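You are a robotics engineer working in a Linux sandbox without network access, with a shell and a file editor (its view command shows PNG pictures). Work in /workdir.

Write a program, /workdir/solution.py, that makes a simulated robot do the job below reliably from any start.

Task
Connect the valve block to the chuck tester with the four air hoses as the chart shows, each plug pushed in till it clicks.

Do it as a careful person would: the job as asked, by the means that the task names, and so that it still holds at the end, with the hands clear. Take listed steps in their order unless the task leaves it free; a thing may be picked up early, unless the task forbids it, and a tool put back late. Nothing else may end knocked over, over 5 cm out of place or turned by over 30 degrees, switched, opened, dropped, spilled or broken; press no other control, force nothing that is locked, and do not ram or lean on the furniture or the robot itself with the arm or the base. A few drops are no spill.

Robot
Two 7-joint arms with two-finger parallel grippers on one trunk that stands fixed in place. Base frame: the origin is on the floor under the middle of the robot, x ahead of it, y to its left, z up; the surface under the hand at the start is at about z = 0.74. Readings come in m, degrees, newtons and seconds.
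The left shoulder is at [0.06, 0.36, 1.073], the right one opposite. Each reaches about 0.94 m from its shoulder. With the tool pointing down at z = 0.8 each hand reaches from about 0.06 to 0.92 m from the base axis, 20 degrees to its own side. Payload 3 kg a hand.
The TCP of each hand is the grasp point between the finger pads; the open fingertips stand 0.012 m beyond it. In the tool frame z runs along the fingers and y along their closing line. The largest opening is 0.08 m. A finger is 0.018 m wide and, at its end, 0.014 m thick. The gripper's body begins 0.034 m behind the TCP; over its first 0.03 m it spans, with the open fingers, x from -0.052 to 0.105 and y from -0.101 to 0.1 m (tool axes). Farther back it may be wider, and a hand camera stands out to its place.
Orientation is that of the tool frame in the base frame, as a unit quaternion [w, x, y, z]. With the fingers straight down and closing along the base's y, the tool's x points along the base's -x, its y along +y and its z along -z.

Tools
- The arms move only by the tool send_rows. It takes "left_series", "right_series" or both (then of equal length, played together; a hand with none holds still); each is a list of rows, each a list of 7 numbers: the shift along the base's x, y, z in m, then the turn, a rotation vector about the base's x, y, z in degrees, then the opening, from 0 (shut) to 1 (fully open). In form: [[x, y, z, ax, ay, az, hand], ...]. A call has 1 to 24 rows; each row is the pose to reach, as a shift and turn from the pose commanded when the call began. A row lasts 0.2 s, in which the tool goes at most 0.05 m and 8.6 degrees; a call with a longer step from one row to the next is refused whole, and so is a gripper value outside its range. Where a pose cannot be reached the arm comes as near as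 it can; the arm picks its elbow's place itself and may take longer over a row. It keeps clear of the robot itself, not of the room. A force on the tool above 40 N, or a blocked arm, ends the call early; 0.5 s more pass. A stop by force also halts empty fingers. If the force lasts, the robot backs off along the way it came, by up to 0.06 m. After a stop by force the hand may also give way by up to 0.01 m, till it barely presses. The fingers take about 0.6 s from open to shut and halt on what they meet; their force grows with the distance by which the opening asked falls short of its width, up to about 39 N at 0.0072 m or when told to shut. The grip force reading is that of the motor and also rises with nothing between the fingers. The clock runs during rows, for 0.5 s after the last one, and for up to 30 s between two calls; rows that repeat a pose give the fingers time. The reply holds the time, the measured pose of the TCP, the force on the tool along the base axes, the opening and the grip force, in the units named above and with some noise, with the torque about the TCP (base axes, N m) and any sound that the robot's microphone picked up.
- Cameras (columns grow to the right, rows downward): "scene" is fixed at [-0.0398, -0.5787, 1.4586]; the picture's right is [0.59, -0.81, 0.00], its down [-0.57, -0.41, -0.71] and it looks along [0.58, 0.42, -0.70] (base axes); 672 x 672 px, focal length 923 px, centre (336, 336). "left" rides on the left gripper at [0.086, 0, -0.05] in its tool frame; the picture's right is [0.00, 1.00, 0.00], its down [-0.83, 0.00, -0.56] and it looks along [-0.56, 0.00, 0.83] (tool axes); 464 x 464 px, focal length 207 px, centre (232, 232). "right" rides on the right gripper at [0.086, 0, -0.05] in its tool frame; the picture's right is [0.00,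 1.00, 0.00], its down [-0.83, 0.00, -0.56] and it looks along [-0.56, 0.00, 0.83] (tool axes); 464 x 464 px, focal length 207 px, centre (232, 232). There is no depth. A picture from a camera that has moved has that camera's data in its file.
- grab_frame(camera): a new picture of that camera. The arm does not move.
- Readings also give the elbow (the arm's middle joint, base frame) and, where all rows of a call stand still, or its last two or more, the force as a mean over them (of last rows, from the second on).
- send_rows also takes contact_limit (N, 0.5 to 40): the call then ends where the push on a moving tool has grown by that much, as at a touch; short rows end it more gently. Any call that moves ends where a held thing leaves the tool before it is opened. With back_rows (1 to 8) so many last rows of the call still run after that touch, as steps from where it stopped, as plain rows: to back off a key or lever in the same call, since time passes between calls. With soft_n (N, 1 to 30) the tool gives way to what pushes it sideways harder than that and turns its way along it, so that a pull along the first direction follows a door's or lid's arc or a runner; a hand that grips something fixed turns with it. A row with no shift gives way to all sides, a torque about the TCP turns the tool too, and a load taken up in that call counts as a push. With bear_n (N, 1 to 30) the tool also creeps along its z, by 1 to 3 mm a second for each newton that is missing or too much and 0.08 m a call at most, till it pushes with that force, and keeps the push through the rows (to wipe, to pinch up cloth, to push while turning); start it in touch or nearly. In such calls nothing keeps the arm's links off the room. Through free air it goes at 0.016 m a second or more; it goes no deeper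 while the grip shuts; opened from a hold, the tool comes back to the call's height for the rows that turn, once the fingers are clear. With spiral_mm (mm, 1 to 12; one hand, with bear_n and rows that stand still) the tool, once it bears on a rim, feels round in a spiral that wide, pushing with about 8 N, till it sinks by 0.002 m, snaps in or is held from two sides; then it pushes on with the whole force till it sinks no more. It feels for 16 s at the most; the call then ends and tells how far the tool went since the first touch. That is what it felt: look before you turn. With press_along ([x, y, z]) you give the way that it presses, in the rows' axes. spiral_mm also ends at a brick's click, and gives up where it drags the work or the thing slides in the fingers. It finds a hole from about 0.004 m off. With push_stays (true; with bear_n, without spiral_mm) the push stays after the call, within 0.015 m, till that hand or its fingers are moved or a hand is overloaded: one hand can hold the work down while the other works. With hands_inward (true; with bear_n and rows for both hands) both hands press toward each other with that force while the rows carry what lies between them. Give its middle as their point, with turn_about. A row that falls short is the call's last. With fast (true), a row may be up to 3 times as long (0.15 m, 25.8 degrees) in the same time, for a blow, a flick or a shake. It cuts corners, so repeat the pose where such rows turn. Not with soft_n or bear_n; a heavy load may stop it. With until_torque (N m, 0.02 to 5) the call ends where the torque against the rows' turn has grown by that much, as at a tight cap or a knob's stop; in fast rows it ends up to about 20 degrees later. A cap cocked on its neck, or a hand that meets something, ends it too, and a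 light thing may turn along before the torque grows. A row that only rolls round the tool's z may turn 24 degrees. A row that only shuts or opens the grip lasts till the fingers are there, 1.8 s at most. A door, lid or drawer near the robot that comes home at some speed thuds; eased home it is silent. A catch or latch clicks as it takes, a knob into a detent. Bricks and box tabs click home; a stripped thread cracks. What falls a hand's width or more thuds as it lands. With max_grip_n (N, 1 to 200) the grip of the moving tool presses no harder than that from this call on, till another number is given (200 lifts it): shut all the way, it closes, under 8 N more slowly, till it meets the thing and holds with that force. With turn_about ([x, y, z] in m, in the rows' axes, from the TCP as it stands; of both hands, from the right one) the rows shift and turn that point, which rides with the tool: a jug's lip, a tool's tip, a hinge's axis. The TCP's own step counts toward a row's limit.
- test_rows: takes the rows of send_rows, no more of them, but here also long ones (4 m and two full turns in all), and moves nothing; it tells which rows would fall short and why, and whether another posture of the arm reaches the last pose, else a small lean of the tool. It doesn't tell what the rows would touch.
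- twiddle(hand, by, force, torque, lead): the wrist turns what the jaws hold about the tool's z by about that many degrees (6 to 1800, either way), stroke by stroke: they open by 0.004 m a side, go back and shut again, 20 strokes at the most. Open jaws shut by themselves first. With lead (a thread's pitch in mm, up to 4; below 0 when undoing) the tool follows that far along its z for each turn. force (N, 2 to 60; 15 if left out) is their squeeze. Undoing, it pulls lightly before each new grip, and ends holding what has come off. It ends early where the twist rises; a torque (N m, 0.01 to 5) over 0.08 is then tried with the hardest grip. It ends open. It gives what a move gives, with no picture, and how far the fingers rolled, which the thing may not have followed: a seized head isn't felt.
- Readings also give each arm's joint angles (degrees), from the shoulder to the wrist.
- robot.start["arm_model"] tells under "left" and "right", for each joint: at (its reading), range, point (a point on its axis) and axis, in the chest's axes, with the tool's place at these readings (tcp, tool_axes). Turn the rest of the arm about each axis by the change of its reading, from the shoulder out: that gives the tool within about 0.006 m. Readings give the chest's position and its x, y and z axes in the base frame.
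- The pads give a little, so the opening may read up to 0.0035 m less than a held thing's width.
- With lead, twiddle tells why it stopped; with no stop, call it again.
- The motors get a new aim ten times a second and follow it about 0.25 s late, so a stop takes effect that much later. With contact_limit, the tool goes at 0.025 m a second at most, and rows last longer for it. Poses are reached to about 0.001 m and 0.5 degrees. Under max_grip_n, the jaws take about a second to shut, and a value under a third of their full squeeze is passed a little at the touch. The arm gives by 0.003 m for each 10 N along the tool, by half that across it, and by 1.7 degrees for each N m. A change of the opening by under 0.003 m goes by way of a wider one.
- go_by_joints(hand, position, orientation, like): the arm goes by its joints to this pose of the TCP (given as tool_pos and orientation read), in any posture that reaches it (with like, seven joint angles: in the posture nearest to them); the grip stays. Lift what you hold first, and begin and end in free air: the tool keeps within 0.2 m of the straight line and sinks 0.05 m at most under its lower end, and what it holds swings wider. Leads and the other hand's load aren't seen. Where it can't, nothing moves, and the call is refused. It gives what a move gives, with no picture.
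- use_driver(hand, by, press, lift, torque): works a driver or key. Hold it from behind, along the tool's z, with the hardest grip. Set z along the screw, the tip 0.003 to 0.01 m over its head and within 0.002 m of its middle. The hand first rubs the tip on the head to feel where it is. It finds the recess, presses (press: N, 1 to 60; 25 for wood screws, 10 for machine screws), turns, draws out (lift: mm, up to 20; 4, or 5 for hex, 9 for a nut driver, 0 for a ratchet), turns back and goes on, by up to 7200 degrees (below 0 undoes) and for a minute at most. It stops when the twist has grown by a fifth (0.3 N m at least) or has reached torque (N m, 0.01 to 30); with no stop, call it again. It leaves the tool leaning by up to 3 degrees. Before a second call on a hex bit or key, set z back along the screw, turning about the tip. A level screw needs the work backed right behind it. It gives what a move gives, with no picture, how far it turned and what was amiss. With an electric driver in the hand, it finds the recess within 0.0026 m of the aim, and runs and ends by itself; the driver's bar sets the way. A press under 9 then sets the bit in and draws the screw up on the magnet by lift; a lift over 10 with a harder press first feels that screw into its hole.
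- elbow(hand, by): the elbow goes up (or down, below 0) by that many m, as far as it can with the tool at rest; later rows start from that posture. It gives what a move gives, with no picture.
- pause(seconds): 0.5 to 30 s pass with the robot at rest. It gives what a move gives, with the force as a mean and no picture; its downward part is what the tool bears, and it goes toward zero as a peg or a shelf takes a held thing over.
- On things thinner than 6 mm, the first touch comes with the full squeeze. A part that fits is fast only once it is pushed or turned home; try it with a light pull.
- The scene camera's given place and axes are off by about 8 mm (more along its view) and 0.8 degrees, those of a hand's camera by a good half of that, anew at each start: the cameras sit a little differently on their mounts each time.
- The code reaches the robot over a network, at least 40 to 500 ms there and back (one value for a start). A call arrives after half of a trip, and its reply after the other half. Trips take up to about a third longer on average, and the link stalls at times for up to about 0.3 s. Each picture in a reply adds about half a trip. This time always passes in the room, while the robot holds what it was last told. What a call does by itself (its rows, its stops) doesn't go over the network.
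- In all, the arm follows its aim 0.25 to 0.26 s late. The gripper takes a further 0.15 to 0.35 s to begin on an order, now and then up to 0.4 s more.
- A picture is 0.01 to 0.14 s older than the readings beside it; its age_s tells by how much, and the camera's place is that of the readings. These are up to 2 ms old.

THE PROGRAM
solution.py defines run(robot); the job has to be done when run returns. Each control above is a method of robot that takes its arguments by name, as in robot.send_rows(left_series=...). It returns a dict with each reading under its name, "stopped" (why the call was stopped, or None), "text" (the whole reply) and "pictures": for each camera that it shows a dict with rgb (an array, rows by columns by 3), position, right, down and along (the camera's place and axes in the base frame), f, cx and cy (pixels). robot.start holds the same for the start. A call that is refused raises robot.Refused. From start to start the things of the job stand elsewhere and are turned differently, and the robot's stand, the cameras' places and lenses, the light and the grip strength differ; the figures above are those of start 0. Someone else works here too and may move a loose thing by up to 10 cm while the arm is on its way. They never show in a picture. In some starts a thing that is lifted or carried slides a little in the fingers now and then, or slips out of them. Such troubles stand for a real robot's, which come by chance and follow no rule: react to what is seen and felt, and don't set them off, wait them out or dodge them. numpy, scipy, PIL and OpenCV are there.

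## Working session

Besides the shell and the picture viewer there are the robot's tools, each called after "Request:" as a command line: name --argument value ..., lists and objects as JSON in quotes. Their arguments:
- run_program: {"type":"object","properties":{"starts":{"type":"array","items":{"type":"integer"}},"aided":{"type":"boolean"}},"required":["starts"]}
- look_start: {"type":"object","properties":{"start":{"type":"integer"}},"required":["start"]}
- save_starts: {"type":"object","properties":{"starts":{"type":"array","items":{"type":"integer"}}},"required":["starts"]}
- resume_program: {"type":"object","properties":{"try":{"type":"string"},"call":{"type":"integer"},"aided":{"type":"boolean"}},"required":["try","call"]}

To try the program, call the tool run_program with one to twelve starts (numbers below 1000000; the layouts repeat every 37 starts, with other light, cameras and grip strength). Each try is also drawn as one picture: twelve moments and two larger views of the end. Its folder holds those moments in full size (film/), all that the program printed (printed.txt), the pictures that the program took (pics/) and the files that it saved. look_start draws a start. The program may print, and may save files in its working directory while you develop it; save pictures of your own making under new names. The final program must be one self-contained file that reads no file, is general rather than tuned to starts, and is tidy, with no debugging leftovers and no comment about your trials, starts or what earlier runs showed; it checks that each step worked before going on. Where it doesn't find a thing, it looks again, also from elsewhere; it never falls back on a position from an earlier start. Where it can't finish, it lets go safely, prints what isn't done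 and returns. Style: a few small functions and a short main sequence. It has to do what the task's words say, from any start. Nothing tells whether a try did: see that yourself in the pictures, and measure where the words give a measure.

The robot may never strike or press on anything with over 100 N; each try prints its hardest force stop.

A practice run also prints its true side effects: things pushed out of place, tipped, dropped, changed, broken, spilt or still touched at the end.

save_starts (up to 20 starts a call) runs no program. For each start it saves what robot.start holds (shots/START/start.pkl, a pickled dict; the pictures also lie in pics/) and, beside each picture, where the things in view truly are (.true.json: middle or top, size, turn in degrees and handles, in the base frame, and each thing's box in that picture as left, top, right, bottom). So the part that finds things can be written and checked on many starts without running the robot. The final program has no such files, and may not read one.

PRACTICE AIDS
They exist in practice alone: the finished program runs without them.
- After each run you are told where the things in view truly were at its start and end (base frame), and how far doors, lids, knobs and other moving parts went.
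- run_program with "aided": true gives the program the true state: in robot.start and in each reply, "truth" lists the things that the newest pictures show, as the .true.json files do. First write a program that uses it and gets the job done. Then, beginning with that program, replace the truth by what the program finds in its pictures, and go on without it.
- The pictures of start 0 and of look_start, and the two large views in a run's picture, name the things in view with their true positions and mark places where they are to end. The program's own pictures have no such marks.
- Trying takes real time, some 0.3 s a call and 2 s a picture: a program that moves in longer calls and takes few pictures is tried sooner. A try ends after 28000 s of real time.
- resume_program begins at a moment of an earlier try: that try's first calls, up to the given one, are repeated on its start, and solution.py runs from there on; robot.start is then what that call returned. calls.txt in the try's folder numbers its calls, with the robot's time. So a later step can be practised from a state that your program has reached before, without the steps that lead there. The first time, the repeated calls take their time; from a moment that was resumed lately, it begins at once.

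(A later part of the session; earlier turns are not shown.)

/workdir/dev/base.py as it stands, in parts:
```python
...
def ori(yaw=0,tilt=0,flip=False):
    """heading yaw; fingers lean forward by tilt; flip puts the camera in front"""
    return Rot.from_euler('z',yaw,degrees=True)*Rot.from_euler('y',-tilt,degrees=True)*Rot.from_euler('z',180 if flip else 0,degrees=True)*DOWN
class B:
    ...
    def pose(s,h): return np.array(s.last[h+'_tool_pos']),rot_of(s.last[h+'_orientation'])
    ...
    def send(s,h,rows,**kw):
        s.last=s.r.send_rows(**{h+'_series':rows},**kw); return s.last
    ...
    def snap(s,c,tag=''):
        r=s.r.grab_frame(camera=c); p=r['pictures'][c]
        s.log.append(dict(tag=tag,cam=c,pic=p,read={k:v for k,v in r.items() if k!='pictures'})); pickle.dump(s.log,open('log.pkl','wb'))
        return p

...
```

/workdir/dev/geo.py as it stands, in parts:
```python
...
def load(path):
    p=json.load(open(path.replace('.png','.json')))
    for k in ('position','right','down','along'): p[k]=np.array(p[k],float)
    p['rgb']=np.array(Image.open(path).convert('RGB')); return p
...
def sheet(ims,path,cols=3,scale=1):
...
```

```bash
cd /workdir; grep -E "^(go|plug|off|0\.|touch|left_tool_pos|left_wrist)" runs/004_start0/printed.txt | cut -c1-230; python3 - <<'E'
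import sys; sys.path.insert(0,'dev')
from geo import *
L=pickle.load(open('runs/004_start0/log.pkl','rb'))
sheet([cv2.resize(l['pic']['rgb'],(464,464),interpolation=cv2.INTER_AREA) for l in L],'v/a.png',4)
E
```

```text
go right [ 0.45 -0.4   1.  ] err [-2.3  0.7  0.4] [-0.    0.16  0.16] None F [0.0, 0.3, -0.1] w 0.0799 [6.3, -22.5, -12.3, 152.9, -6.1, 49.4, -91.3] []
go left [0.401 0.105 0.92 ] err [-0.8  0.2 -1.6] [-0.14  0.25 -0.05] None F [0.8, -0.2, 0.7] w 0.0798 [26.2, -1.4, 14.1, 143.9, -14.7, 48.2, -39.0] []
go left [0.401 0.085 0.82 ] err [-0.2  1.9 -0.6] [-0.   -0.36  0.07] None F [0.6, 0.0, 0.4] w 0.0357 [31.4, 20.3, 13.7, 132.8, -32.0, 54.5, -19.6] []
plug [0.40045581 0.09904368 0.748     ] 95.49662625456821
go left [0.4007 0.0961 0.772 ] err [-0.5  0.   1. ] [ 0.03  0.27 -0.22] None F [-0.6, -0.1, 1.4] w 0.0357 [31.1, 27.2, 11.8, 131.0, -32.5, 51.2, -14.9] []
go left [0.4007 0.0961 0.745 ] err [-0.1 -0.4 10.3] [0.11 0.26 0.11] stopped in row 1 (left hand): the force on the tool changed by as much as was asked; the commanded pose now lies on the row's line, as far along as the tool got 
touch [0.4006 0.0957 0.7553] clock: 11.9
left_tool_pos: [0.4006, 0.0957, 0.7553]
left_wrist_force: [0.2, 1.7, 0.9]
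go left [0.4007 0.0961 0.756 ] err [-0.6 -1.1 -0.7] [-0.04 -0.39  0.02] None F [-0.2, 0.5, 0.2] w 0.0357 [31.8, 29.7, 10.9, 130.5, -34.2, 49.2, -12.7] []
0.0171 38.9 [0.3, -0.7, 0.1]
off [-0.00023242  0.00048496  0.00841703]
go left [0.4003 0.095  0.8254] err [ 0.7 -1.2  1.9]  None F [0.8, 0.7, -1.6] w 0.0171 [30.2, 19.1, 13.8, 132.9, -28.8, 56.1, -18.0] []
go left [ 0.4853 -0.0085  0.8224] err [ 0.5  0.6 -0.8] [ 0.22 -0.16  0.06] None F [-0.8, 0.2, -0.3] w 0.0171 [28.8, 25.6, 10.9, 127.4, -84.4, 22.8, -63.5] []
go left [ 0.5293 -0.0085  0.7924] err [ 2.  -0.9  1.3] [-0.38  0.09 -0.34] None F [0.0, -0.1, -0.6] w 0.0171 [27.3, 33.5, 9.0, 119.2, -86.2, 20.7, -65.3] []
go left [ 0.5293 -0.0085  0.7924] err [-1.1  0.8 -0.3] [ 0.39 -0.02 -0.13] None F [-0.6, 0.4, -0.3] w 0.0171 [27.7, 33.3, 9.0, 119.7, -86.2, 21.4, -65.3] []
left_tool_pos: [0.5507, -0.01, 0.793]
left_wrist_force: [-10.4, -1.4, 2.1]
go left [ 0.5307 -0.01    0.833 ] err [ 5.4  2.4 -0. ]  None F [-0.1, -0.6, 0.3] w 0.0253 [25.5, 28.2, 11.0, 121.8, -79.0, 22.0, -73.0] []
go left [0.42 0.3  0.95] err [-4.3 -0.8 -2.9] [-0.26  0.07  0.2 ] None F [0.3, 0.2, 0.1] w 0.0253 [17.2, -26.0, -10.5, 170.6, -17.9, 21.0, -156.6] []
```

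View /workdir/v/a.png

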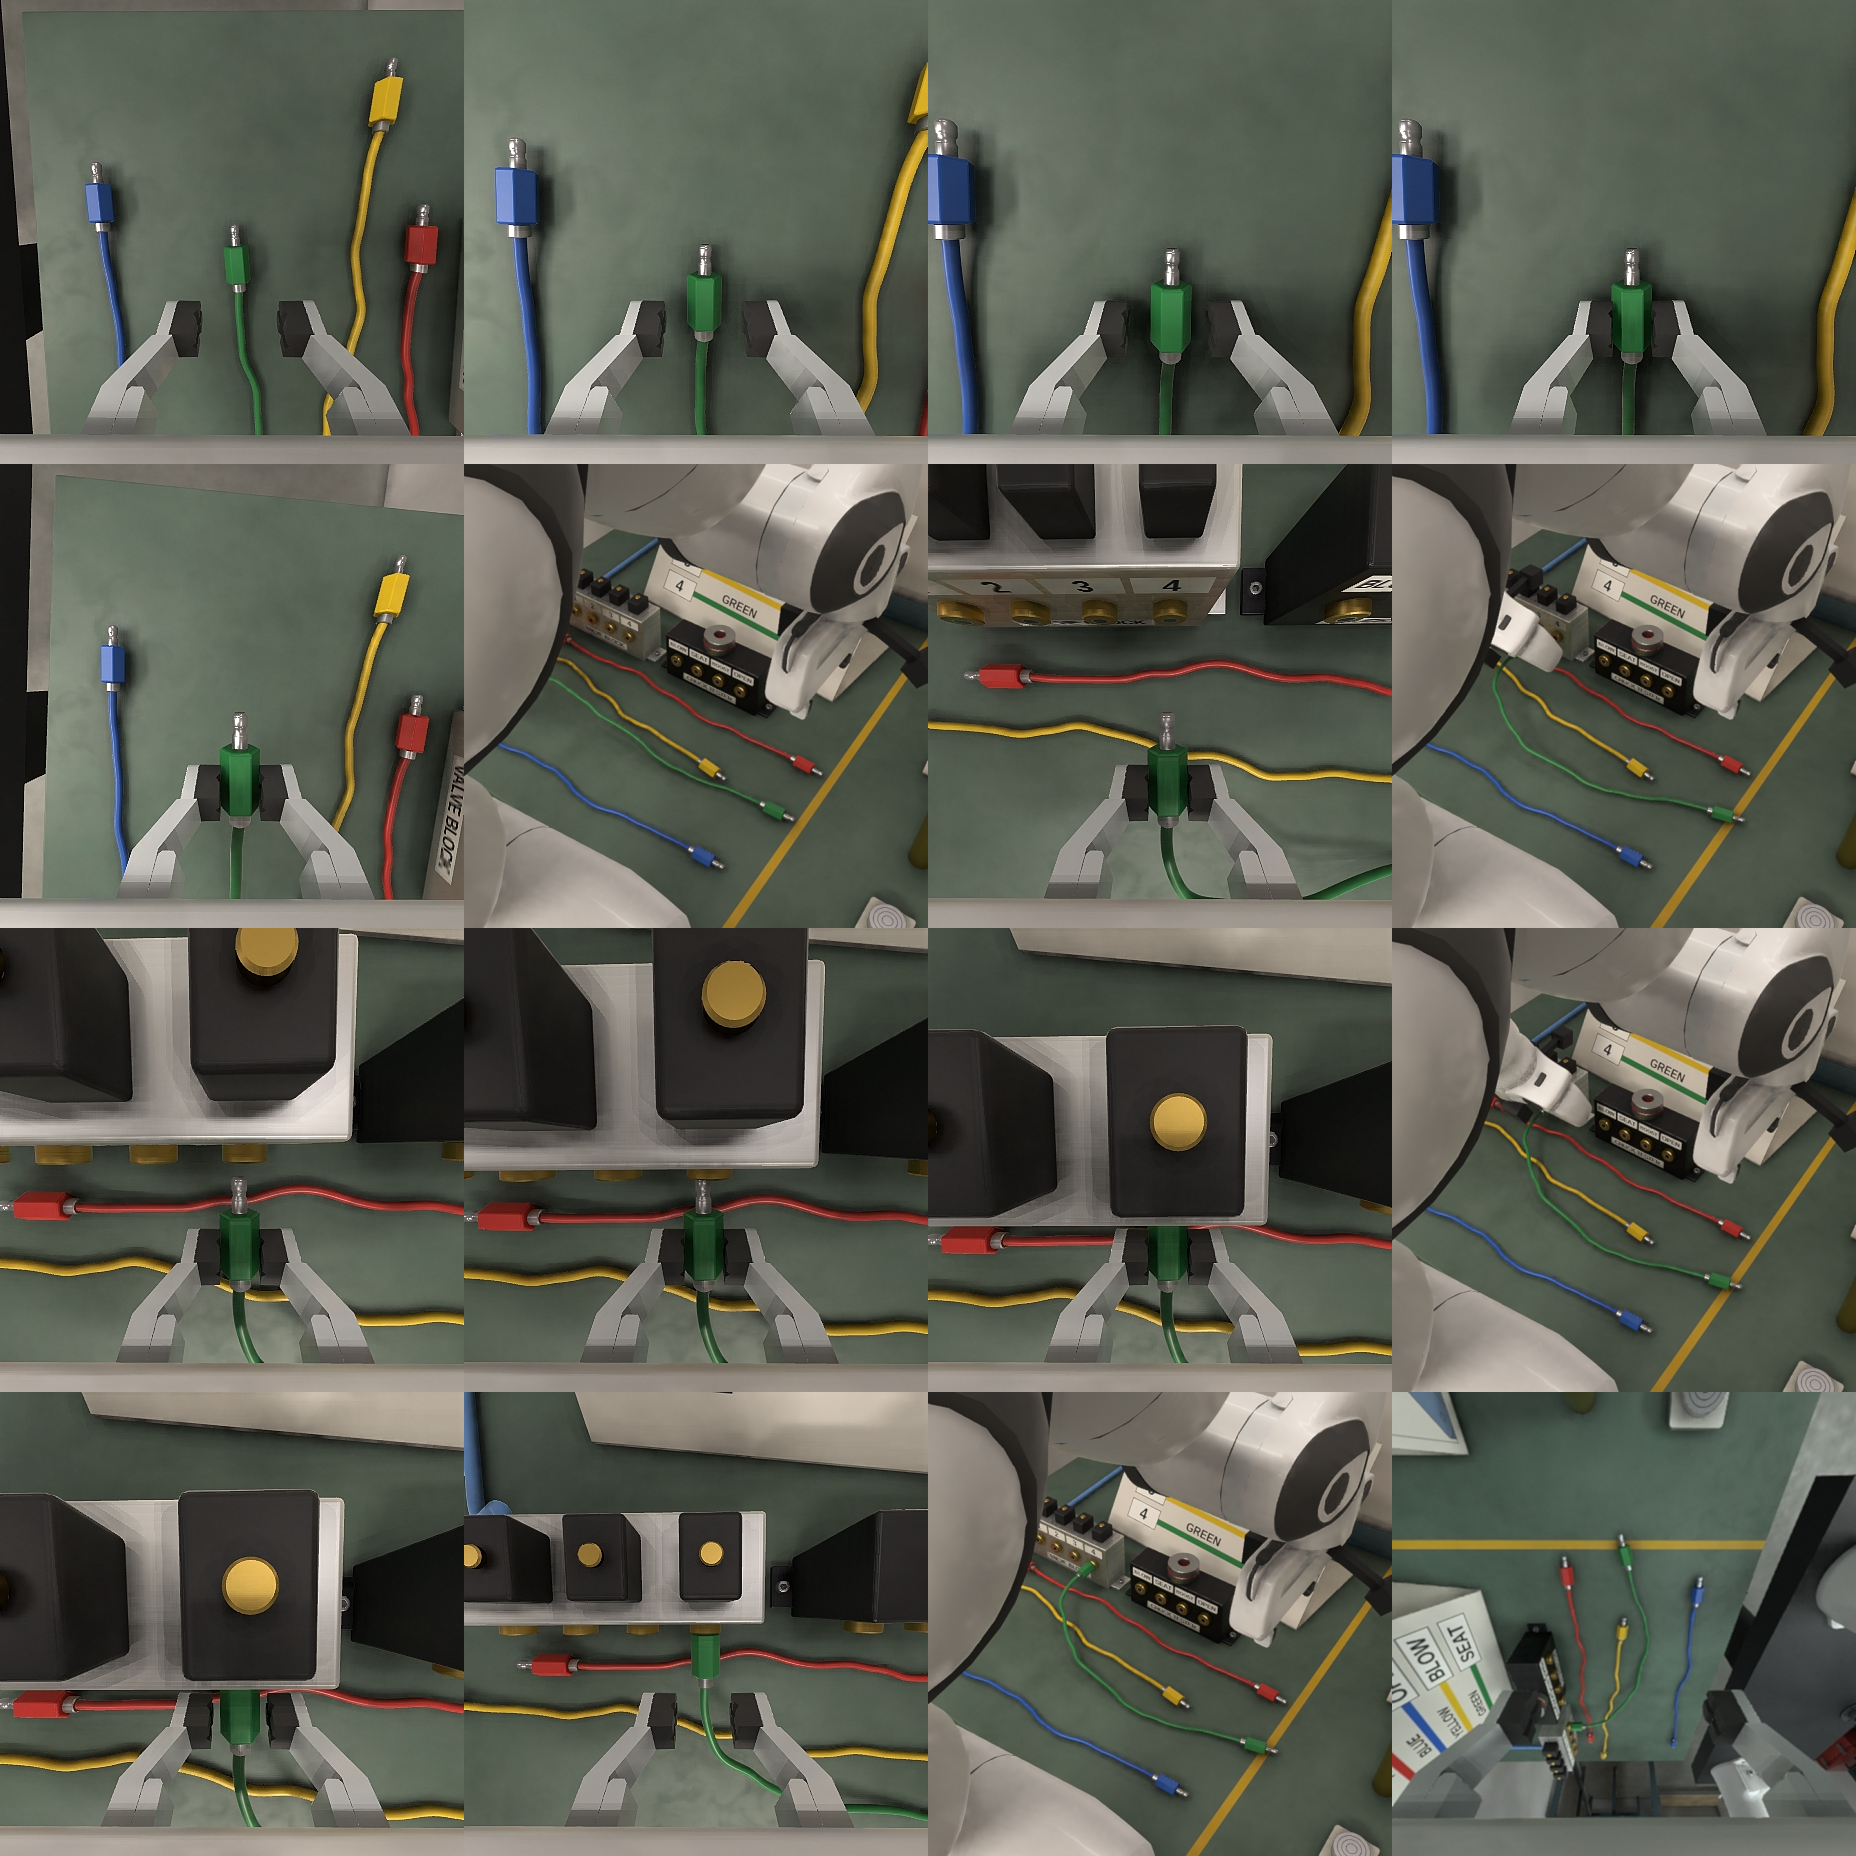

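```bash
cd /workdir; cat dev/base.py > solution.py; cat >> solution.py <<'E'
class C(B):
    def __init__(s,r):
        B.__init__(s,r); s.cmd={h:s.pose(h) for h in('left','right')}
    def mv(s,h,p,R=None,g=None,step=0.04,ast=8,n=1,hold=0,say=True,**kw):
        p0,R0=s.cmd[h]; R=R0 if R is None else R; p=np.array(p,float)
        if g is not None: s.grip[h]=g
        d=p-p0; w=(R*R0.inv()).as_rotvec(degrees=True)
        n=max(n,int(np.ceil(max(np.linalg.norm(d)/step,np.linalg.norm(w)/ast))))
        if n>24:
            s.mv(h,p0+d/2,Rot.from_rotvec(w/2,degrees=True)*R0,step=step,ast=ast,say=False); return s.mv(h,p,R,step=step,ast=ast,hold=hold)
        rows=[[*map(float,d*k/n),*map(float,w*k/n),float(s.grip[h])] for k in range(1,n+1)]
        s.send(h,(rows+rows[-1:]*hold)[:24],**kw)
        s.cmd[h]=s.pose(h) if s.last['stopped'] else (p,R)
        if say: s.err(h,p,R,'mv')
    def err(s,h,p,R,t=''):
        q,Q=s.pose(h); print(t,h,np.round(p,4),'err',np.round((q-p)*1000,1),np.round((Q*R.inv()).as_rotvec(degrees=True),2),s.last['stopped'],s.last[h+'_wrist_force'],s.last[h+'_joint angles'])
def run(robot):
    b=C(robot); h='left'
    b.mv('right',[0.45,-0.42,1.0],ori(-90,0,True))
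    b.mv(h,[0.45,0.1,0.9],ori(90,30,True))
    R=ori(0,30,True)
    for P in ([0.50,0.11,0.80],[0.50,0.0,0.80]):
        P=np.array(P)
        b.mv(h,P+[-0.03,0,0.04],R)
        b.mv(h,P,R)
        for k in range(2):
            b.last=robot.pause(seconds=0.5); b.err(h,P,R,'pause')
        for k in range(2):
            b.mv(h,P,R,say=False); b.err(h,P,R,'still')
        for k in range(5):
            q,Q=b.pose(h); b.mv(h,b.cmd[h][0]+P-q,R,say=False); b.err(h,P,R,'corr')
        for k in range(4):
            P=P+[0.004,0,0]; b.mv(h,b.cmd[h][0]+[0.004,0,0],R,n=2,say=False); b.err(h,P,R,'fwd')
    # rake the red plug
    b.mv(h,[0.50,0.115,0.85],ori(0,20,True),g=0.1)
    b.mv(h,[0.556,0.112,0.80]); b.snap(h)
    b.mv(h,[0.560,0.112,0.757],contact_limit=5); b.snap(h)
    b.mv(h,[0.50,0.112,0.757],step=0.01); b.snap(h)
    b.mv(h,[0.44,0.112,0.757],step=0.01); b.snap(h)
    b.mv(h,[0.445,0.112,0.87]); b.snap(h)
    b.mv(h,[0.42,0.3,1.0],ori(90,0,True))
    # press-drag the right red plug
    h='right'
    b.mv(h,[0.50,-0.368,0.85],ori(0,20,True),g=0.0)
    b.mv(h,[0.536,-0.368,0.78]); b.snap(h)
    b.mv(h,[0.536,-0.368,0.76],contact_limit=3); b.snap(h)
    b.mv(h,b.cmd[h][0]+[-0.02,0,0],step=0.005); b.snap(h)
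    b.mv(h,b.cmd[h][0]+[-0.03,0,0],step=0.005); b.snap(h)
    b.mv(h,b.cmd[h][0]+[0,0,0.06]); b.snap(h); b.snap('scene')
E
```

```text
(no output)
```

Request:
run_program --starts '[0]' --aided true

```text
start 0: the program ran to its end; ended at 69 s after 56 calls; force stops 0; side effects: none; picture: runs/005_start0/film.png
truly, at the start (base frame, m): red air hose middle [0.536, -0.126, 0.744]; red hose plug middle [0.54, 0.12, 0.748], turned -168.0 degrees; red hose plug middle [0.532, -0.371, 0.748], turned -164.0 degrees; blue air hose middle [0.313, -0.094, 0.744]; blue hose plug middle [0.326, -0.339, 0.748], turned -167.0 degrees; yellow air hose middle [0.478, -0.021, 0.744]; yellow hose plug middle [0.508, 0.222, 0.748], turned -168.0 degrees; yellow hose plug middle [0.447, -0.265, 0.748], turned -169.0 degrees; green air hose middle [0.421, -0.14, 0.744]; green hose plug middle [0.401, 0.105, 0.748], turned -163.0 degrees; green hose plug middle [0.441, -0.384, 0.748], turned -162.0 degrees; hose chart middle [0.792, -0.141, 0.873], turned -96.0 degrees; brass height sleeve middle [0.49, -0.56, 0.794], turned -90.0 degrees
truly, at the end (base frame, m): red air hose middle [0.505, -0.119, 0.744]; red hose plug middle [0.424, 0.111, 0.748], turned 179.0 degrees; red hose plug middle [0.534, -0.361, 0.748], turned 177.0 degrees; blue air hose middle [0.313, -0.094, 0.744]; blue hose plug middle [0.298, 0.151, 0.748], turned -164.0 degrees; blue hose plug middle [0.326, -0.339, 0.748], turned -167.0 degrees; yellow air hose middle [0.428, -0.006, 0.744]; yellow hose plug middle [0.432, 0.238, 0.748], turned -170.0 degrees; yellow hose plug middle [0.452, -0.251, 0.748], turned 151.0 degrees; green air hose middle [0.42, -0.14, 0.744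]; green hose plug middle [0.398, 0.105, 0.748], turned 170.0 degrees; green hose plug middle [0.441, -0.384, 0.748], turned 177.0 degrees; brass height sleeve middle [0.49, -0.56, 0.794], turned -90.0 degrees; round anvil middle [0.37, -0.56, 0.757], turned -90.0 degrees; anvil holder middle [0.37, -0.56, 0.747], turned -90.0 degrees; hose chart middle [0.792, -0.141, 0.873], turned -96.0 degrees
err [0.5 0.8 0.9] [ 0.14  0.2  -0.08] None [-0.1, 0.5, -0.3] [25.4, 30.1, 11.7, 123.9, -88.2, 22.1, -62.9]
fwd left [0.512 0.    0.8  ] err [0.2 0.1 0.9] [ 0.14  0.2  -0.08] None [-0.2, -0.5, 0.4] [25.3, 30.5, 11.7, 123.3, -87.8, 22.1, -63.5]
fwd left [0.516 0.    0.8  ] err [0.2 0.1 0.9] [ 0.14  0.2  -0.08] None [0.4, -0.2, 0.0] [25.1, 30.8, 11.6, 122.7, -87.4, 22.0, -64.1]
mv left [0.5   0.115 0.85 ] err [-2.2  3.1  0.5] [ 0.13 -0.04 -0.09] None [0.2, 0.3, -0.3] [9.2, 14.8, 14.3, 141.5, -64.1, 12.4, -95.9]
mv left [0.556 0.112 0.8  ] err [-0.8  1.6  0.6] [ 0.13  0.08 -0.09] None [-0.7, -0.1, 0.6] [10.7, 28.3, 10.4, 128.8, -69.9, 12.1, -93.4]
mv left [0.56  0.112 0.757] err [-1.1  2.6  6.6] [-0.   -0.15  0.  ] stopped in row 2 (left hand): the force on the tool changed by as much as was asked; the commanded pose now lies on the row's line, as far along as the tool got [0.5, 1.0, 2.1] [14.1, 34.3, 6.1, 124.5, -78.0, 10.0, -85.3]
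mv left [0.5   0.112 0.757] err [ 4.5 -3.6  6.3] [-0.15 -0.36  0.21] None [7.8, 1.1, 12.8] [19.0, 30.6, 3.9, 130.3, -90.5, 9.4, -68.9]
mv left [0.44  0.112 0.757] err [ 3.3 -3.1  4.7] [-0.25 -0.02  0.07] None [4.2, 0.2, 6.0] [21.1, 26.6, 5.3, 137.2, -101.7, 11.0, -54.3]
mv left [0.445 0.112 0.87 ] err [ 1.8 -1.7  3.2] [ 0.13  0.23 -0.09] None [0.6, 0.0, -0.2] [16.5, 5.6, 11.5, 150.1, -57.2, 12.2, -97.4]
mv left [0.42 0.3  1.  ] err [-0.1 -3.2  0.8] [-0.24 -0.24  0.16] None [0.1, 0.2, 0.7] [9.2, -27.1, 0.7, 157.2, 0.6, 49.6, -80.4]
mv right [ 0.5   -0.368  0.85 ] err [-2.6  0.   0.3] [-0.15 -0.04  0.21] None [-0.4, -0.2, -0.5] [0.3, 8.3, -5.5, 159.8, -17.1, -8.4, -167.8]
mv right [ 0.536 -0.368  0.78 ] err [-3.2 -1.5 -0.2] [-0.    0.08  0.  ] None [-0.3, -0.2, 0.6] [3.1, 26.0, -7.7, 149.8, -16.2, -16.1, -166.9]
mv right [ 0.536 -0.368  0.76 ] err [-2.5 -1.2 10.4] [-0.11  0.08 -0.02] stopped in row 1 (right hand): the force on the tool changed by as much as was asked; the commanded pose now lies on the row's line, as far along as the tool got [-0.6, -0.2, 1.2] [3.7, 27.9, -8.2, 149.1, -16.1, -17.4, -166.7]
mv right [ 0.5135 -0.3692  0.7704] err [0.2 0.3 0.3] [-0.   -0.11  0.  ] None [-0.5, 0.4, -0.6] [5.4, 27.0, -9.8, 152.5, -15.6, -19.9, -166.9]
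mv right [ 0.4835 -0.3692  0.7704] err [-0.7  2.4  0.1] [ 0.02 -0.11 -0.11] None [0.6, 1.0, 0.6] [8.1, 25.9, -12.0, 157.6, -14.4, -23.8, -167.5]
mv right [ 0.4835 -0.3692  0.8304] err [-1.5  1.8 -0.7] [ 0.02 -0.   -0.11] None [-1.5, 1.3, -1.4] [7.6, 11.7, -12.8, 161.6, -17.2, -13.6, -166.9]
```

```bash
cd /workdir; cut -c1-200 runs/005_start0/printed.txt | head -34 | cut -d' ' -f1,2,5- | sed 's/None.*//' ; tail -n +35 runs/005_start0/printed.txt | cut -c1-150; python3 - <<'E'
import sys; sys.path.insert(0,'dev')
from geo import *
L=pickle.load(open('runs/005_start0/log.pkl','rb'))
sheet([cv2.resize(l['pic']['rgb'],(380,380),interpolation=cv2.INTER_AREA) for l in L],'v/a.png',4)
E
```

```text
mv right -0.42  1.  ] err [-2.9  0.9  0.6] [ 0.08 -0.08  0.32] 
mv left  0.9 ] err [-0.5 -0.5 -1.1] [ 0.16  0.08 -0.31] 
mv left 0.84] err [-0.3  0.6 -0.7] [ 0.06  0.2  -0.22] 
mv left 0.11 0.8 ] err [-0.5  0.9 -0.5] [ 0.14  0.2  -0.08] 
pause left 0.11 0.8 ] err [-0.7  1.1 -0.6] [ 0.14  0.2  -0.08] 
pause left 0.11 0.8 ] err [-0.7  1.1 -0.6] [ 0.14  0.2  -0.08] 
still left 0.11 0.8 ] err [-0.7  1.1 -0.6] [ 0.14  0.2  -0.08] 
still left 0.11 0.8 ] err [-0.7  1.1 -0.6] [ 0.14  0.2  -0.08] 
corr left 0.11 0.8 ] err [ 0.3 -0.9  0.5] [ 0.03  0.2  -0.11] 
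corr left 0.11 0.8 ] err [ 0.4 -0.8 -0.5] [ 0.14  0.2  -0.08] 
corr left 0.11 0.8 ] err [-0.7  0.4  0.5] [ 0.14  0.2  -0.08] 
corr left 0.11 0.8 ] err [ 0.2 -0.5  0.5] [ 0.14  0.2  -0.08] 
corr left 0.11 0.8 ] err [ 0.6  0.4 -0.5] [ 0.14  0.2  -0.08] 
fwd left  0.8  ] err [ 0.4  1.5 -0.6] [ 0.14  0.2  -0.08] 
fwd left  0.8  ] err [-0.3  1.   0.6] [ 0.14  0.2  -0.08] 
fwd left  0.8  ] err [ 0.5  0.2 -0.8] [ 0.14  0.34 -0.08] 
fwd left  0.8  ] err [ 0.3  0.6 -0.6] [ 0.14  0.34 -0.08] 
mv left   0.84] err [-1.  -0.7 -0.4] [0.22 0.34 0.06] 
mv left  0.8] err [ 0.5  0.7 -1.5] [ 0.14  0.2  -0.08] 
pause left  0.8] err [ 0.2  0.7 -1.6] [ 0.14  0.2  -0.08] 
pause left  0.8] err [ 0.1  0.7 -1.6] [ 0.14  0.2  -0.08] 
still left  0.8] err [ 0.1  0.7 -1.6] [ 0.14  0.2  -0.08] 
still left  0.8] err [ 0.1  0.7 -1.6] [ 0.14  0.2  -0.08] 
corr left  0.8] err [ 0.  -0.7  0.3] [ 0.14  0.2  -0.08] 
corr left  0.8] err [-0.6  0.3  0.2] [ 0.14  0.2  -0.08] 
corr left  0.8] err [-0.5  0.2  0.3] [ 0.14  0.2  -0.08] 
corr left  0.8] err [ 0.6 -1.   0.4] [ 0.14  0.2  -0.08] 
corr left  0.8] err [ 0.2  0.6 -0.4] [ 0.14  0.2  -0.08] 
fwd left    0.8  ] err [0.4 0.2 1.2] [ 0.14  0.2  -0.08] 
fwd left    0.8  ] err [0.5 0.8 0.9] [ 0.14  0.2  -0.08] 
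fwd left    0.8  ] err [0.2 0.1 0.9] [ 0.14  0.2  -0.08] 
fwd left    0.8  ] err [0.2 0.1 0.9] [ 0.14  0.2  -0.08] 
mv left  0.115 0.85 ] err [-2.2  3.1  0.5] [ 0.13 -0.04 -0.09] 
mv left 0.8  ] err [-0.8  1.6  0.6] [ 0.13  0.08 -0.09] 
mv left [0.56  0.112 0.757] err [-1.1  2.6  6.6] [-0.   -0.15  0.  ] stopped in row 2 (left hand): the force on the tool changed by as much as was ask
mv left [0.5   0.112 0.757] err [ 4.5 -3.6  6.3] [-0.15 -0.36  0.21] None [7.8, 1.1, 12.8] [19.0, 30.6, 3.9, 130.3, -90.5, 9.4, -68.9]
mv left [0.44  0.112 0.757] err [ 3.3 -3.1  4.7] [-0.25 -0.02  0.07] None [4.2, 0.2, 6.0] [21.1, 26.6, 5.3, 137.2, -101.7, 11.0, -54.3]
mv left [0.445 0.112 0.87 ] err [ 1.8 -1.7  3.2] [ 0.13  0.23 -0.09] None [0.6, 0.0, -0.2] [16.5, 5.6, 11.5, 150.1, -57.2, 12.2, -97.4]
mv left [0.42 0.3  1.  ] err [-0.1 -3.2  0.8] [-0.24 -0.24  0.16] None [0.1, 0.2, 0.7] [9.2, -27.1, 0.7, 157.2, 0.6, 49.6, -80.4]
mv right [ 0.5   -0.368  0.85 ] err [-2.6  0.   0.3] [-0.15 -0.04  0.21] None [-0.4, -0.2, -0.5] [0.3, 8.3, -5.5, 159.8, -17.1, -8.4, -167.8]
mv right [ 0.536 -0.368  0.78 ] err [-3.2 -1.5 -0.2] [-0.    0.08  0.  ] None [-0.3, -0.2, 0.6] [3.1, 26.0, -7.7, 149.8, -16.2, -16.1, -166.9]
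mv right [ 0.536 -0.368  0.76 ] err [-2.5 -1.2 10.4] [-0.11  0.08 -0.02] stopped in row 1 (right hand): the force on the tool changed by as much as wa
mv right [ 0.5135 -0.3692  0.7704] err [0.2 0.3 0.3] [-0.   -0.11  0.  ] None [-0.5, 0.4, -0.6] [5.4, 27.0, -9.8, 152.5, -15.6, -19.9, -166.9]
mv right [ 0.4835 -0.3692  0.7704] err [-0.7  2.4  0.1] [ 0.02 -0.11 -0.11] None [0.6, 1.0, 0.6] [8.1, 25.9, -12.0, 157.6, -14.4, -23.8, -167.5]
mv right [ 0.4835 -0.3692  0.8304] err [-1.5  1.8 -0.7] [ 0.02 -0.   -0.11] None [-1.5, 1.3, -1.4] [7.6, 11.7, -12.8, 161.6, -17.2, -13.6, -166.9]
```

View /workdir/v/a.png

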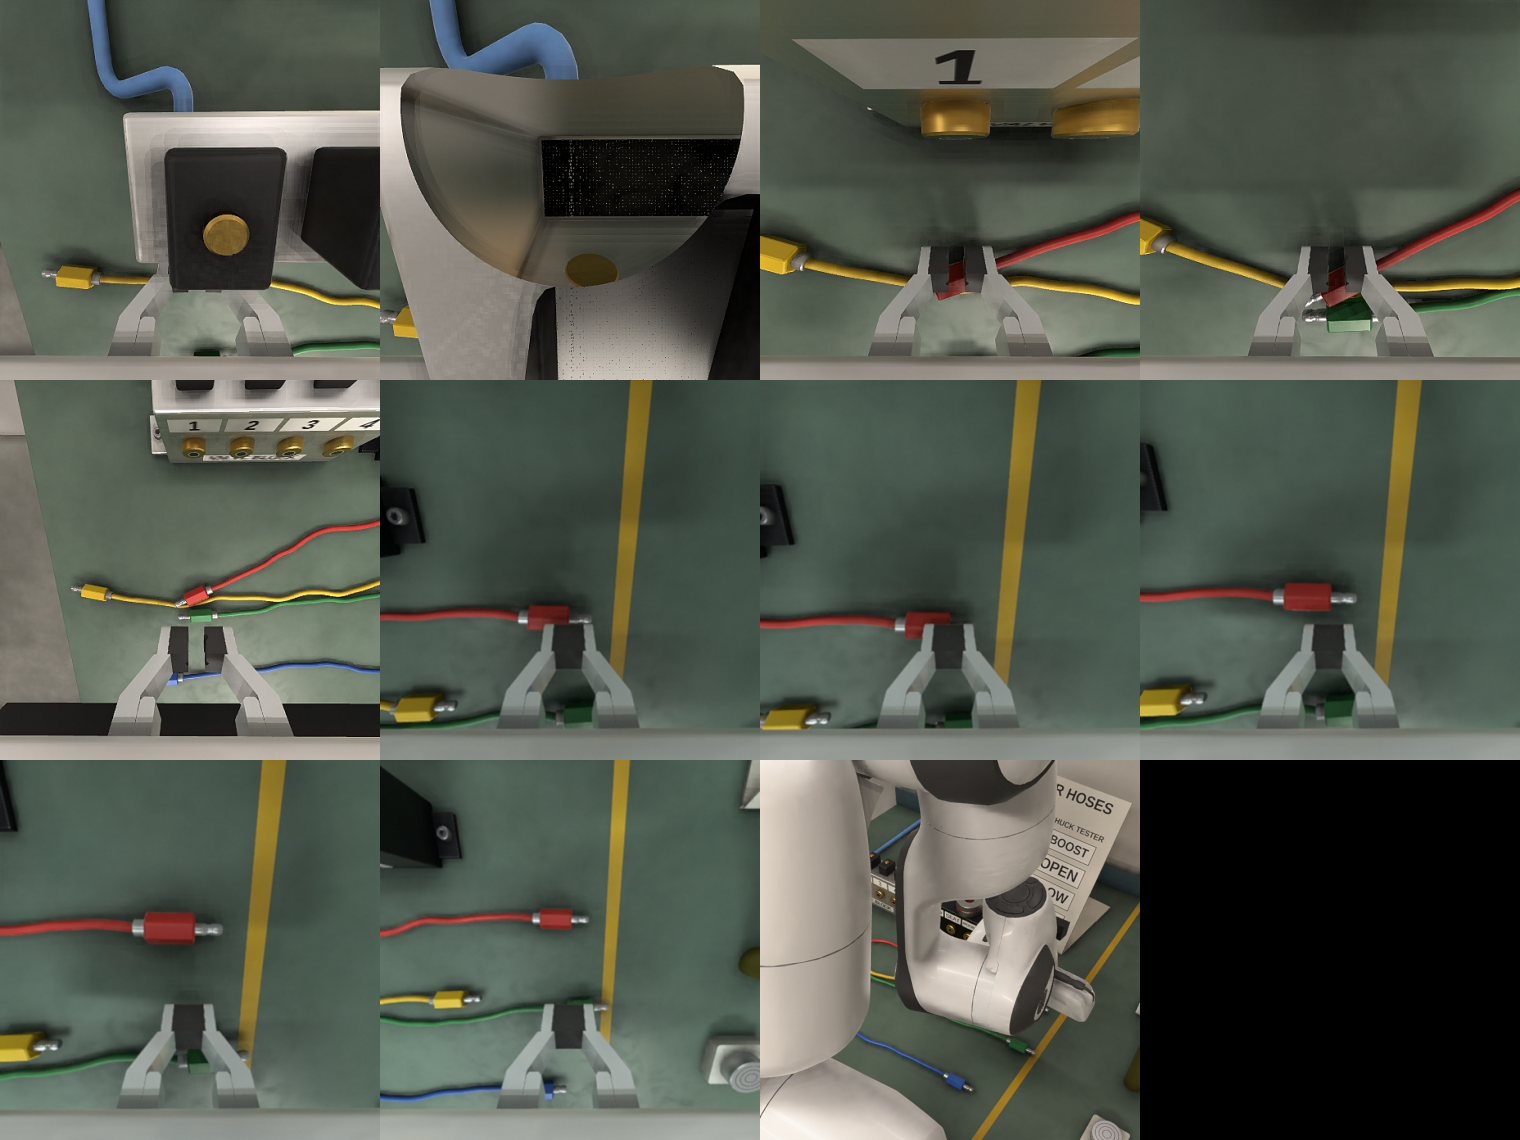

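```bash
cd /workdir; mkdir -p src; cat > src/a_head.py <<'E'
"""Connects the valve block to the chuck tester with four air hoses."""
from dataclasses import dataclass

import cv2
import numpy as np
from scipy.optimize import least_squares
from scipy.spatial.transform import Rotation

# The chart: valve port and tester port of each hose. Labels run from the robot's left.
CHART = {"red": ("1", "BOOST"), "blue": ("2", "OPEN"), "yellow": ("3", "BLOW"), "green": ("4", "SEAT")}
LABELS = {"left": ("1", "2", "3", "4"), "right": ("BLOW", "SEAT", "BOOST", "OPEN")}
SIDE = {"left": 1, "right": -1}

# Sizes in m.
BENCH_Z = 0.74
PORT_HEIGHT, PORT_PITCH, BLOCK_OFFSET, RING_RADIUS = 0.045, 0.04, 0.11, 0.0043
UP = np.array([0.0, 0.0, 1.0])


class Trouble(Exception):
    """A step did not work."""


def towards(heading):
    """The level unit vector of a heading in degrees."""
    return np.array([np.cos(np.radians(heading)), np.sin(np.radians(heading)), 0.0])


def wrap(angle, middle=0.0):
    return (angle - middle + 180.0) % 360.0 - 180.0 + middle


E
cat > src/b_arm.py <<'E'
# ---------------------------------------------------------------- arms

def attitude(heading, lean):
    """The tool's rotation: the camera on the heading's side, the fingers pointing `lean` that way."""
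    return Rotation.from_euler("ZYX", [heading, -lean, 180.0], degrees=True)


class Arm:
    """One arm with its camera. Keeps the commanded pose, from which rows are counted."""

    def __init__(self, robot, name):
        self.robot, self.name, self.side = robot, name, SIDE[name]
        self.reply = robot.start
        self.opening = self.read("width")
        self.mount = np.zeros(6)
        self.heading = 180.0 * self.side
        self.resync()

    def read(self, what):
        return np.array(self.reply[f"{self.name}_{what}"], float)

    @property
    def pos(self):
        return self.read("tool_pos")

    @property
    def rot(self):
        return Rotation.from_quat(np.roll(self.read("orientation"), -1))

    def resync(self):
        """Takes the measured pose as the commanded one."""
        self.aim, self.aim_rot = self.pos, self.rot
        heading, pitch, _ = self.rot.as_euler("ZYX", degrees=True)
        self.heading, self.lean = wrap(heading, self.heading), -pitch

    def send(self, poses, **options):
        """Plays (position, rotation) pairs as rows; tells whether they all ran."""
        rows = [[*(pos - self.aim), *(rot * self.aim_rot.inv()).as_rotvec(degrees=True),
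                 min(self.opening / 0.08, 1.0)] for pos, rot in poses]
        self.reply = self.robot.send_rows(**{f"{self.name}_series": np.array(rows).tolist()}, **options)
        self.aim, self.aim_rot = poses[-1]
        return not self.reply["stopped"]

    def move(self, pos, heading=None, lean=None, step=0.04, **options):
        """Goes straight to a pose; tells whether it got there."""
        start = np.r_[self.aim, self.heading, self.lean]
        end = np.r_[pos, self.heading if heading is None else heading, self.lean if lean is None else lean]
        way = end - start
        count = int(max(np.linalg.norm(way[:3]) / step, np.linalg.norm(way[3:]) / 7.5)) + 1
        points = np.linspace(start, end, count + 1)[1:]
        for part in np.array_split(points, (count + 19) // 20):
            ran = self.send([(p[:3], attitude(*p[3:])) for p in part], **options)
            self.heading, self.lean = part[-1, 3:]
            turn_left = np.degrees((self.rot * self.aim_rot.inv()).magnitude())
            if not ran or np.linalg.norm(self.pos - self.aim) > 0.012 or turn_left > 4.0:
                self.resync()
                return False
        return True

    def go(self, pos, heading=None, lean=None, step=0.04):
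        """A move through free air, which has to arrive."""
        if not self.move(pos, heading, lean, step):
            raise Trouble(f"the {self.name} hand did not reach {np.round(pos, 3)}")

    def stay(self, rows=1, **options):
        return self.send([(self.aim, self.aim_rot)] * rows, **options)

    def snap(self):
        return self.robot.grab_frame(camera=self.name)["pictures"][self.name]

    def look(self):
        return View(self.snap(), self.mount)


E
cat > src/c_view.py <<'E'
# ---------------------------------------------------------------- pictures

class View:
    """A picture with its camera, corrected by the error of the camera's mount (shift, turn)."""

    def __init__(self, picture, mount):
        axes = np.column_stack([picture[k] for k in ("right", "down", "along")])
        self.rgb, self.f = np.asarray(picture["rgb"]), picture["f"]
        self.centre = np.array([picture["cx"], picture["cy"]]) - 0.5
        self.pos = picture["position"] + axes @ mount[:3]
        self.axes = axes @ Rotation.from_rotvec(mount[3:]).as_matrix()

    def pixel(self, points):
        local = (points - self.pos) @ self.axes
        return self.centre + self.f * local[..., :2] / np.maximum(local[..., 2:], 1e-3)

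    def sample(self, image, points):
        """The image's values at a two-dimensional array of points in the room."""
        return cv2.remap(image, self.pixel(points).astype(np.float32), None, cv2.INTER_LINEAR)


def grid(origin, first, second, reach_first, reach_second, step):
    """Points on a plane round the origin, rows along `first`, columns along `second`."""
    a, b = (step * np.arange(-round(r / step), round(r / step) + 1) for r in (reach_first, reach_second))
    return origin + a[:, None, None] * np.asarray(first) + b[None, :, None] * np.asarray(second)


def peak(scores):
    return np.unravel_index(np.argmax(scores), scores.shape)


# ---------------------------------------------------------------- the two blocks

@dataclass
class Row:
    """A row of ports: its middle, and the heading in which plugs go in."""
    middle: np.ndarray
    heading: float

    def at(self, inward, leftward, up=0.0):
        return self.middle + inward * towards(self.heading) + leftward * towards(self.heading + 90) + up * UP

    def local(self, points):
        return (points - self.middle) @ np.column_stack([towards(self.heading), towards(self.heading + 90), UP])

    def ports(self):
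        return np.array([self.at(0, k * PORT_PITCH) for k in (1.5, 0.5, -0.5, -1.5)])

    def block(self, name):
        return Row(self.at(0, SIDE[name] * BLOCK_OFFSET), self.heading)


def brass(rgb):
    hue, saturation, value = cv2.split(cv2.cvtColor(rgb, cv2.COLOR_RGB2HSV))
    return ((hue > 12) & (hue < 34) & (saturation > 105) & (value > 30)).astype(np.float32)


def spot_station(views):
    """The row of all eight brass collars, roughly, or None."""
    best, step = (0.45, None), 0.002
    comb = np.zeros((7, 201), np.float32)
    for name in SIDE:
        for port in Row(np.zeros(3), 0).block(name).ports():
            k = 100 + round(port[1] / step)
            comb[:, k - 3:k + 4] += 1
            comb[:, k - 12:k - 7] -= 0.7
            comb[:, k + 8:k + 13] -= 0.7
    comb /= comb[comb > 0].sum()
    masks = [brass(view.rgb) for view in views]
    for heading in range(-16, 17, 2):
        points = grid([0.62, 0, BENCH_Z + PORT_HEIGHT], towards(heading), towards(heading + 90), 0.25, 0.6, step)
        seen = sum(view.sample(np.ones_like(mask), points) for view, mask in zip(views, masks))
        found = sum(view.sample(mask, points) for view, mask in zip(views, masks))
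        scores = cv2.filter2D(found / np.maximum(seen, 1), -1, comb)
        if scores.max() > best[0]:
            best = scores.max(), Row(points[peak(scores)], heading)
    return best[1]


def spot_rings(view, block, reach):
    """Pixels of the steel rings round a block's four holes, as (index, pixel)."""
    step, half = 0.0002, 35
    radius = step * np.hypot(*np.mgrid[-half:half + 1, -half:half + 1])
    ring, disc = np.exp(-((radius - RING_RADIUS) / 0.0006) ** 2), radius < half * step
    collar = (radius > 0.0055) & disc
    blue, is_brass = view.rgb[..., 2].astype(np.float32), brass(view.rgb)
    patches, scores = [], []
    for port in block.ports():
        points = grid(port, UP, towards(block.heading + 90), reach + half * step, reach + half * step, step)
        score = cv2.filter2D(view.sample(blue, points), -1, ring / ring.sum() - disc / disc.sum())
        score *= cv2.filter2D(view.sample(is_brass, points), -1, collar / collar.sum()) > 0.6
        patches.append(points[half:-half, half:-half])
        scores.append(score[half:-half, half:-half])
    return [(k, view.pixel(patches[k][peak(score)])) for k, score in enumerate(scores) if score.max() > 4]


def fit_station(arms, pictures, station):
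    """Fits both blocks and the mounts of both cameras to the rings in (hand, picture) pairs."""
    def unpack(x):
        mounts = {"left": x[:6], "right": x[6:12]}
        blocks = {name: Row(np.r_[x[k:k + 2], x[18]], np.degrees(x[k + 2])) for name, k in zip(SIDE, (12, 15))}
        return mounts, blocks

    def errors(x):
        mounts, blocks = unpack(x)
        views = [View(picture, mounts[hand]) for hand, picture in pictures]
        misses = [views[i].pixel(blocks[name].ports()[k]) - pixel for i, name, k, pixel in rings]
        return np.r_[np.ravel(misses), 0.2 * x[:12] / np.tile([0.004] * 3 + [0.008] * 3, 2)]

    starts = [np.r_[station.block(name).middle[:2], np.radians(station.heading)] for name in SIDE]
    x = np.r_[np.zeros(12), np.ravel(starts), station.middle[2]]
    for reach, scale in ((0.014, 3.0), (0.004, 1.0), (0.002, 0.4)):
        mounts, blocks = unpack(x)
        rings = [(i, name, k, pixel) for i, (hand, picture) in enumerate(pictures) for name in SIDE
                 for k, pixel in spot_rings(View(picture, mounts[hand]), blocks[name], reach)]
        fit = least_squares(errors, x, loss="soft_l1" if reach > 0.01 else "cauchy", f_scale=scale, x_scale=0.001)
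        x = fit.x
    good = np.hypot(*fit.fun[:-12].reshape(-1, 2).T) < 0.8
    for name in SIDE:
        if sum(ok and ring[1] == name == pictures[ring[0]][0] for ok, ring in zip(good, rings)) < 10:
            return None
    mounts, blocks = unpack(x)
    for name, arm in arms.items():
        arm.mount = mounts[name]
    return blocks


E
cat > src/t_survey.py <<'E'
import pickle
def run(robot):
    arms = {n: Arm(robot, n) for n in SIDE}
    for arm in arms.values():
        arm.go([0.45, -0.05 + 0.22 * arm.side, 1.02], lean=-8)
    station = spot_station([a.look() for a in arms.values()])
    print(station)
    pics = []
    def park(arm): arm.go([0.45, station.middle[1] + 0.40 * arm.side, 1.03], 90 * arm.side, 10)
    arms['right'].go([0.45, -0.45, 1.03])
    tops = []
    for arm in arms.values():
        b = station.block(arm.name); s = arm.side
        for inward, out, up, turn, lean in ((-0.04, 0.0, 0.10, 205, -5), (-0.05, 0.0, 0.065, 180, -18), (-0.05, 0.0, 0.07, 150, -15), (-0.115, 0, 0.07, 85, 15), (-0.16, 0.0, 0.04, 0, 30)):
            arm.go(b.at(inward, out * s, up), station.heading + turn * s, lean)
            arm.stay()
            pics.append((arm.name, arm.snap())); print(arm.name, arm.read('joint angles'))
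        arm.go(station.at(-0.17, 0.17 * s, 0.19), station.heading + 90 * s, 30)
        tops.append((arm.name, arm.snap())); print(arm.name, arm.read('joint angles'))
        park(arm); print(arm.name, arm.read('joint angles'))
    blocks = fit_station(arms, pics, station)
    print(blocks, [np.round(a.mount * 1000, 1) for a in arms.values()])
    pickle.dump(dict(pics=pics, tops=tops, station=station), open('survey.pkl', 'wb'))
E
cat src/a_head.py src/b_arm.py src/c_view.py src/t_survey.py > solution.py
python3 - <<'E'
import pickle,time
from solution import *
for s in range(37):
    st=pickle.load(open(f'shots/{s}/start.pkl','rb'));t=time.time()
    r=spot_station([View(st['pictures'][c],np.zeros(6)) for c in SIDE]); print(s,None if r is None else (np.round(r.middle,3),r.heading),end='; ')
print(time.time()-t)
E
```

```text
0 (array([ 0.576, -0.058,  0.785]), 0); 1 (array([0.576, 0.036, 0.785]), 0); 2 (array([ 0.574, -0.058,  0.785]), 0); 3 (array([ 0.576, -0.066,  0.785]), 0); 4 (array([ 0.624, -0.006,  0.785]), 0); 5 (array([ 0.63 , -0.11 ,  0.785]), -2); 6 (array([ 0.576, -0.118,  0.785]), 0); 7 (array([ 0.626, -0.056,  0.785]), 0); 8 (array([ 0.572, -0.062,  0.785]), -2); 9 (array([ 0.57 , -0.014,  0.785]), 0); 10 (array([ 0.674, -0.012,  0.785]), 0); 11 (array([0.576, 0.032, 0.785]), 0); 12 (array([ 0.622, -0.01 ,  0.785]), 0); 13 (array([ 0.572, -0.11 ,  0.785]), 0); 14 (array([ 0.628, -0.102,  0.785]), 0); 15 (array([ 0.578, -0.062,  0.785]), 0); 16 (array([ 0.58 , -0.06 ,  0.785]), 0); 17 (array([ 0.576, -0.054,  0.785]), 0); 18 (array([ 0.618, -0.112,  0.785]), 0); 19 None; 20 (array([ 0.624, -0.006,  0.785]), 0); 21 (array([ 0.574, -0.016,  0.785]), 0); 22 (array([ 0.576, -0.162,  0.785]), 0); 23 (array([ 0.624, -0.052,  0.785]), 0); 24 (array([ 0.578, -0.11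 ,  0.785]), 0); 25 (array([ 0.576, -0.054,  0.785]), 0); 26 (array([ 0.576, -0.158,  0.785]), 0); 27 (array([ 0.674, -0.01 ,  0.785]), 0); 28 (array([ 0.58 , -0.162,  0.785]), 0); 29 (array([ 0.57 , -0.054,  0.785]), 0); 30 (array([ 0.576, -0.054,  0.785]), 0); 31 (array([0.576, 0.044, 0.785]), 0); 32 (array([ 0.576, -0.058,  0.785]), 0); 33 (array([ 0.576, -0.062,  0.785]), 0); 34 (array([ 0.576, -0.064,  0.785]), 0); 35 (array([ 0.628, -0.11 ,  0.785]), 2); 36 (array([ 0.57 , -0.054,  0.785]), 0); 1.289553165435791
```

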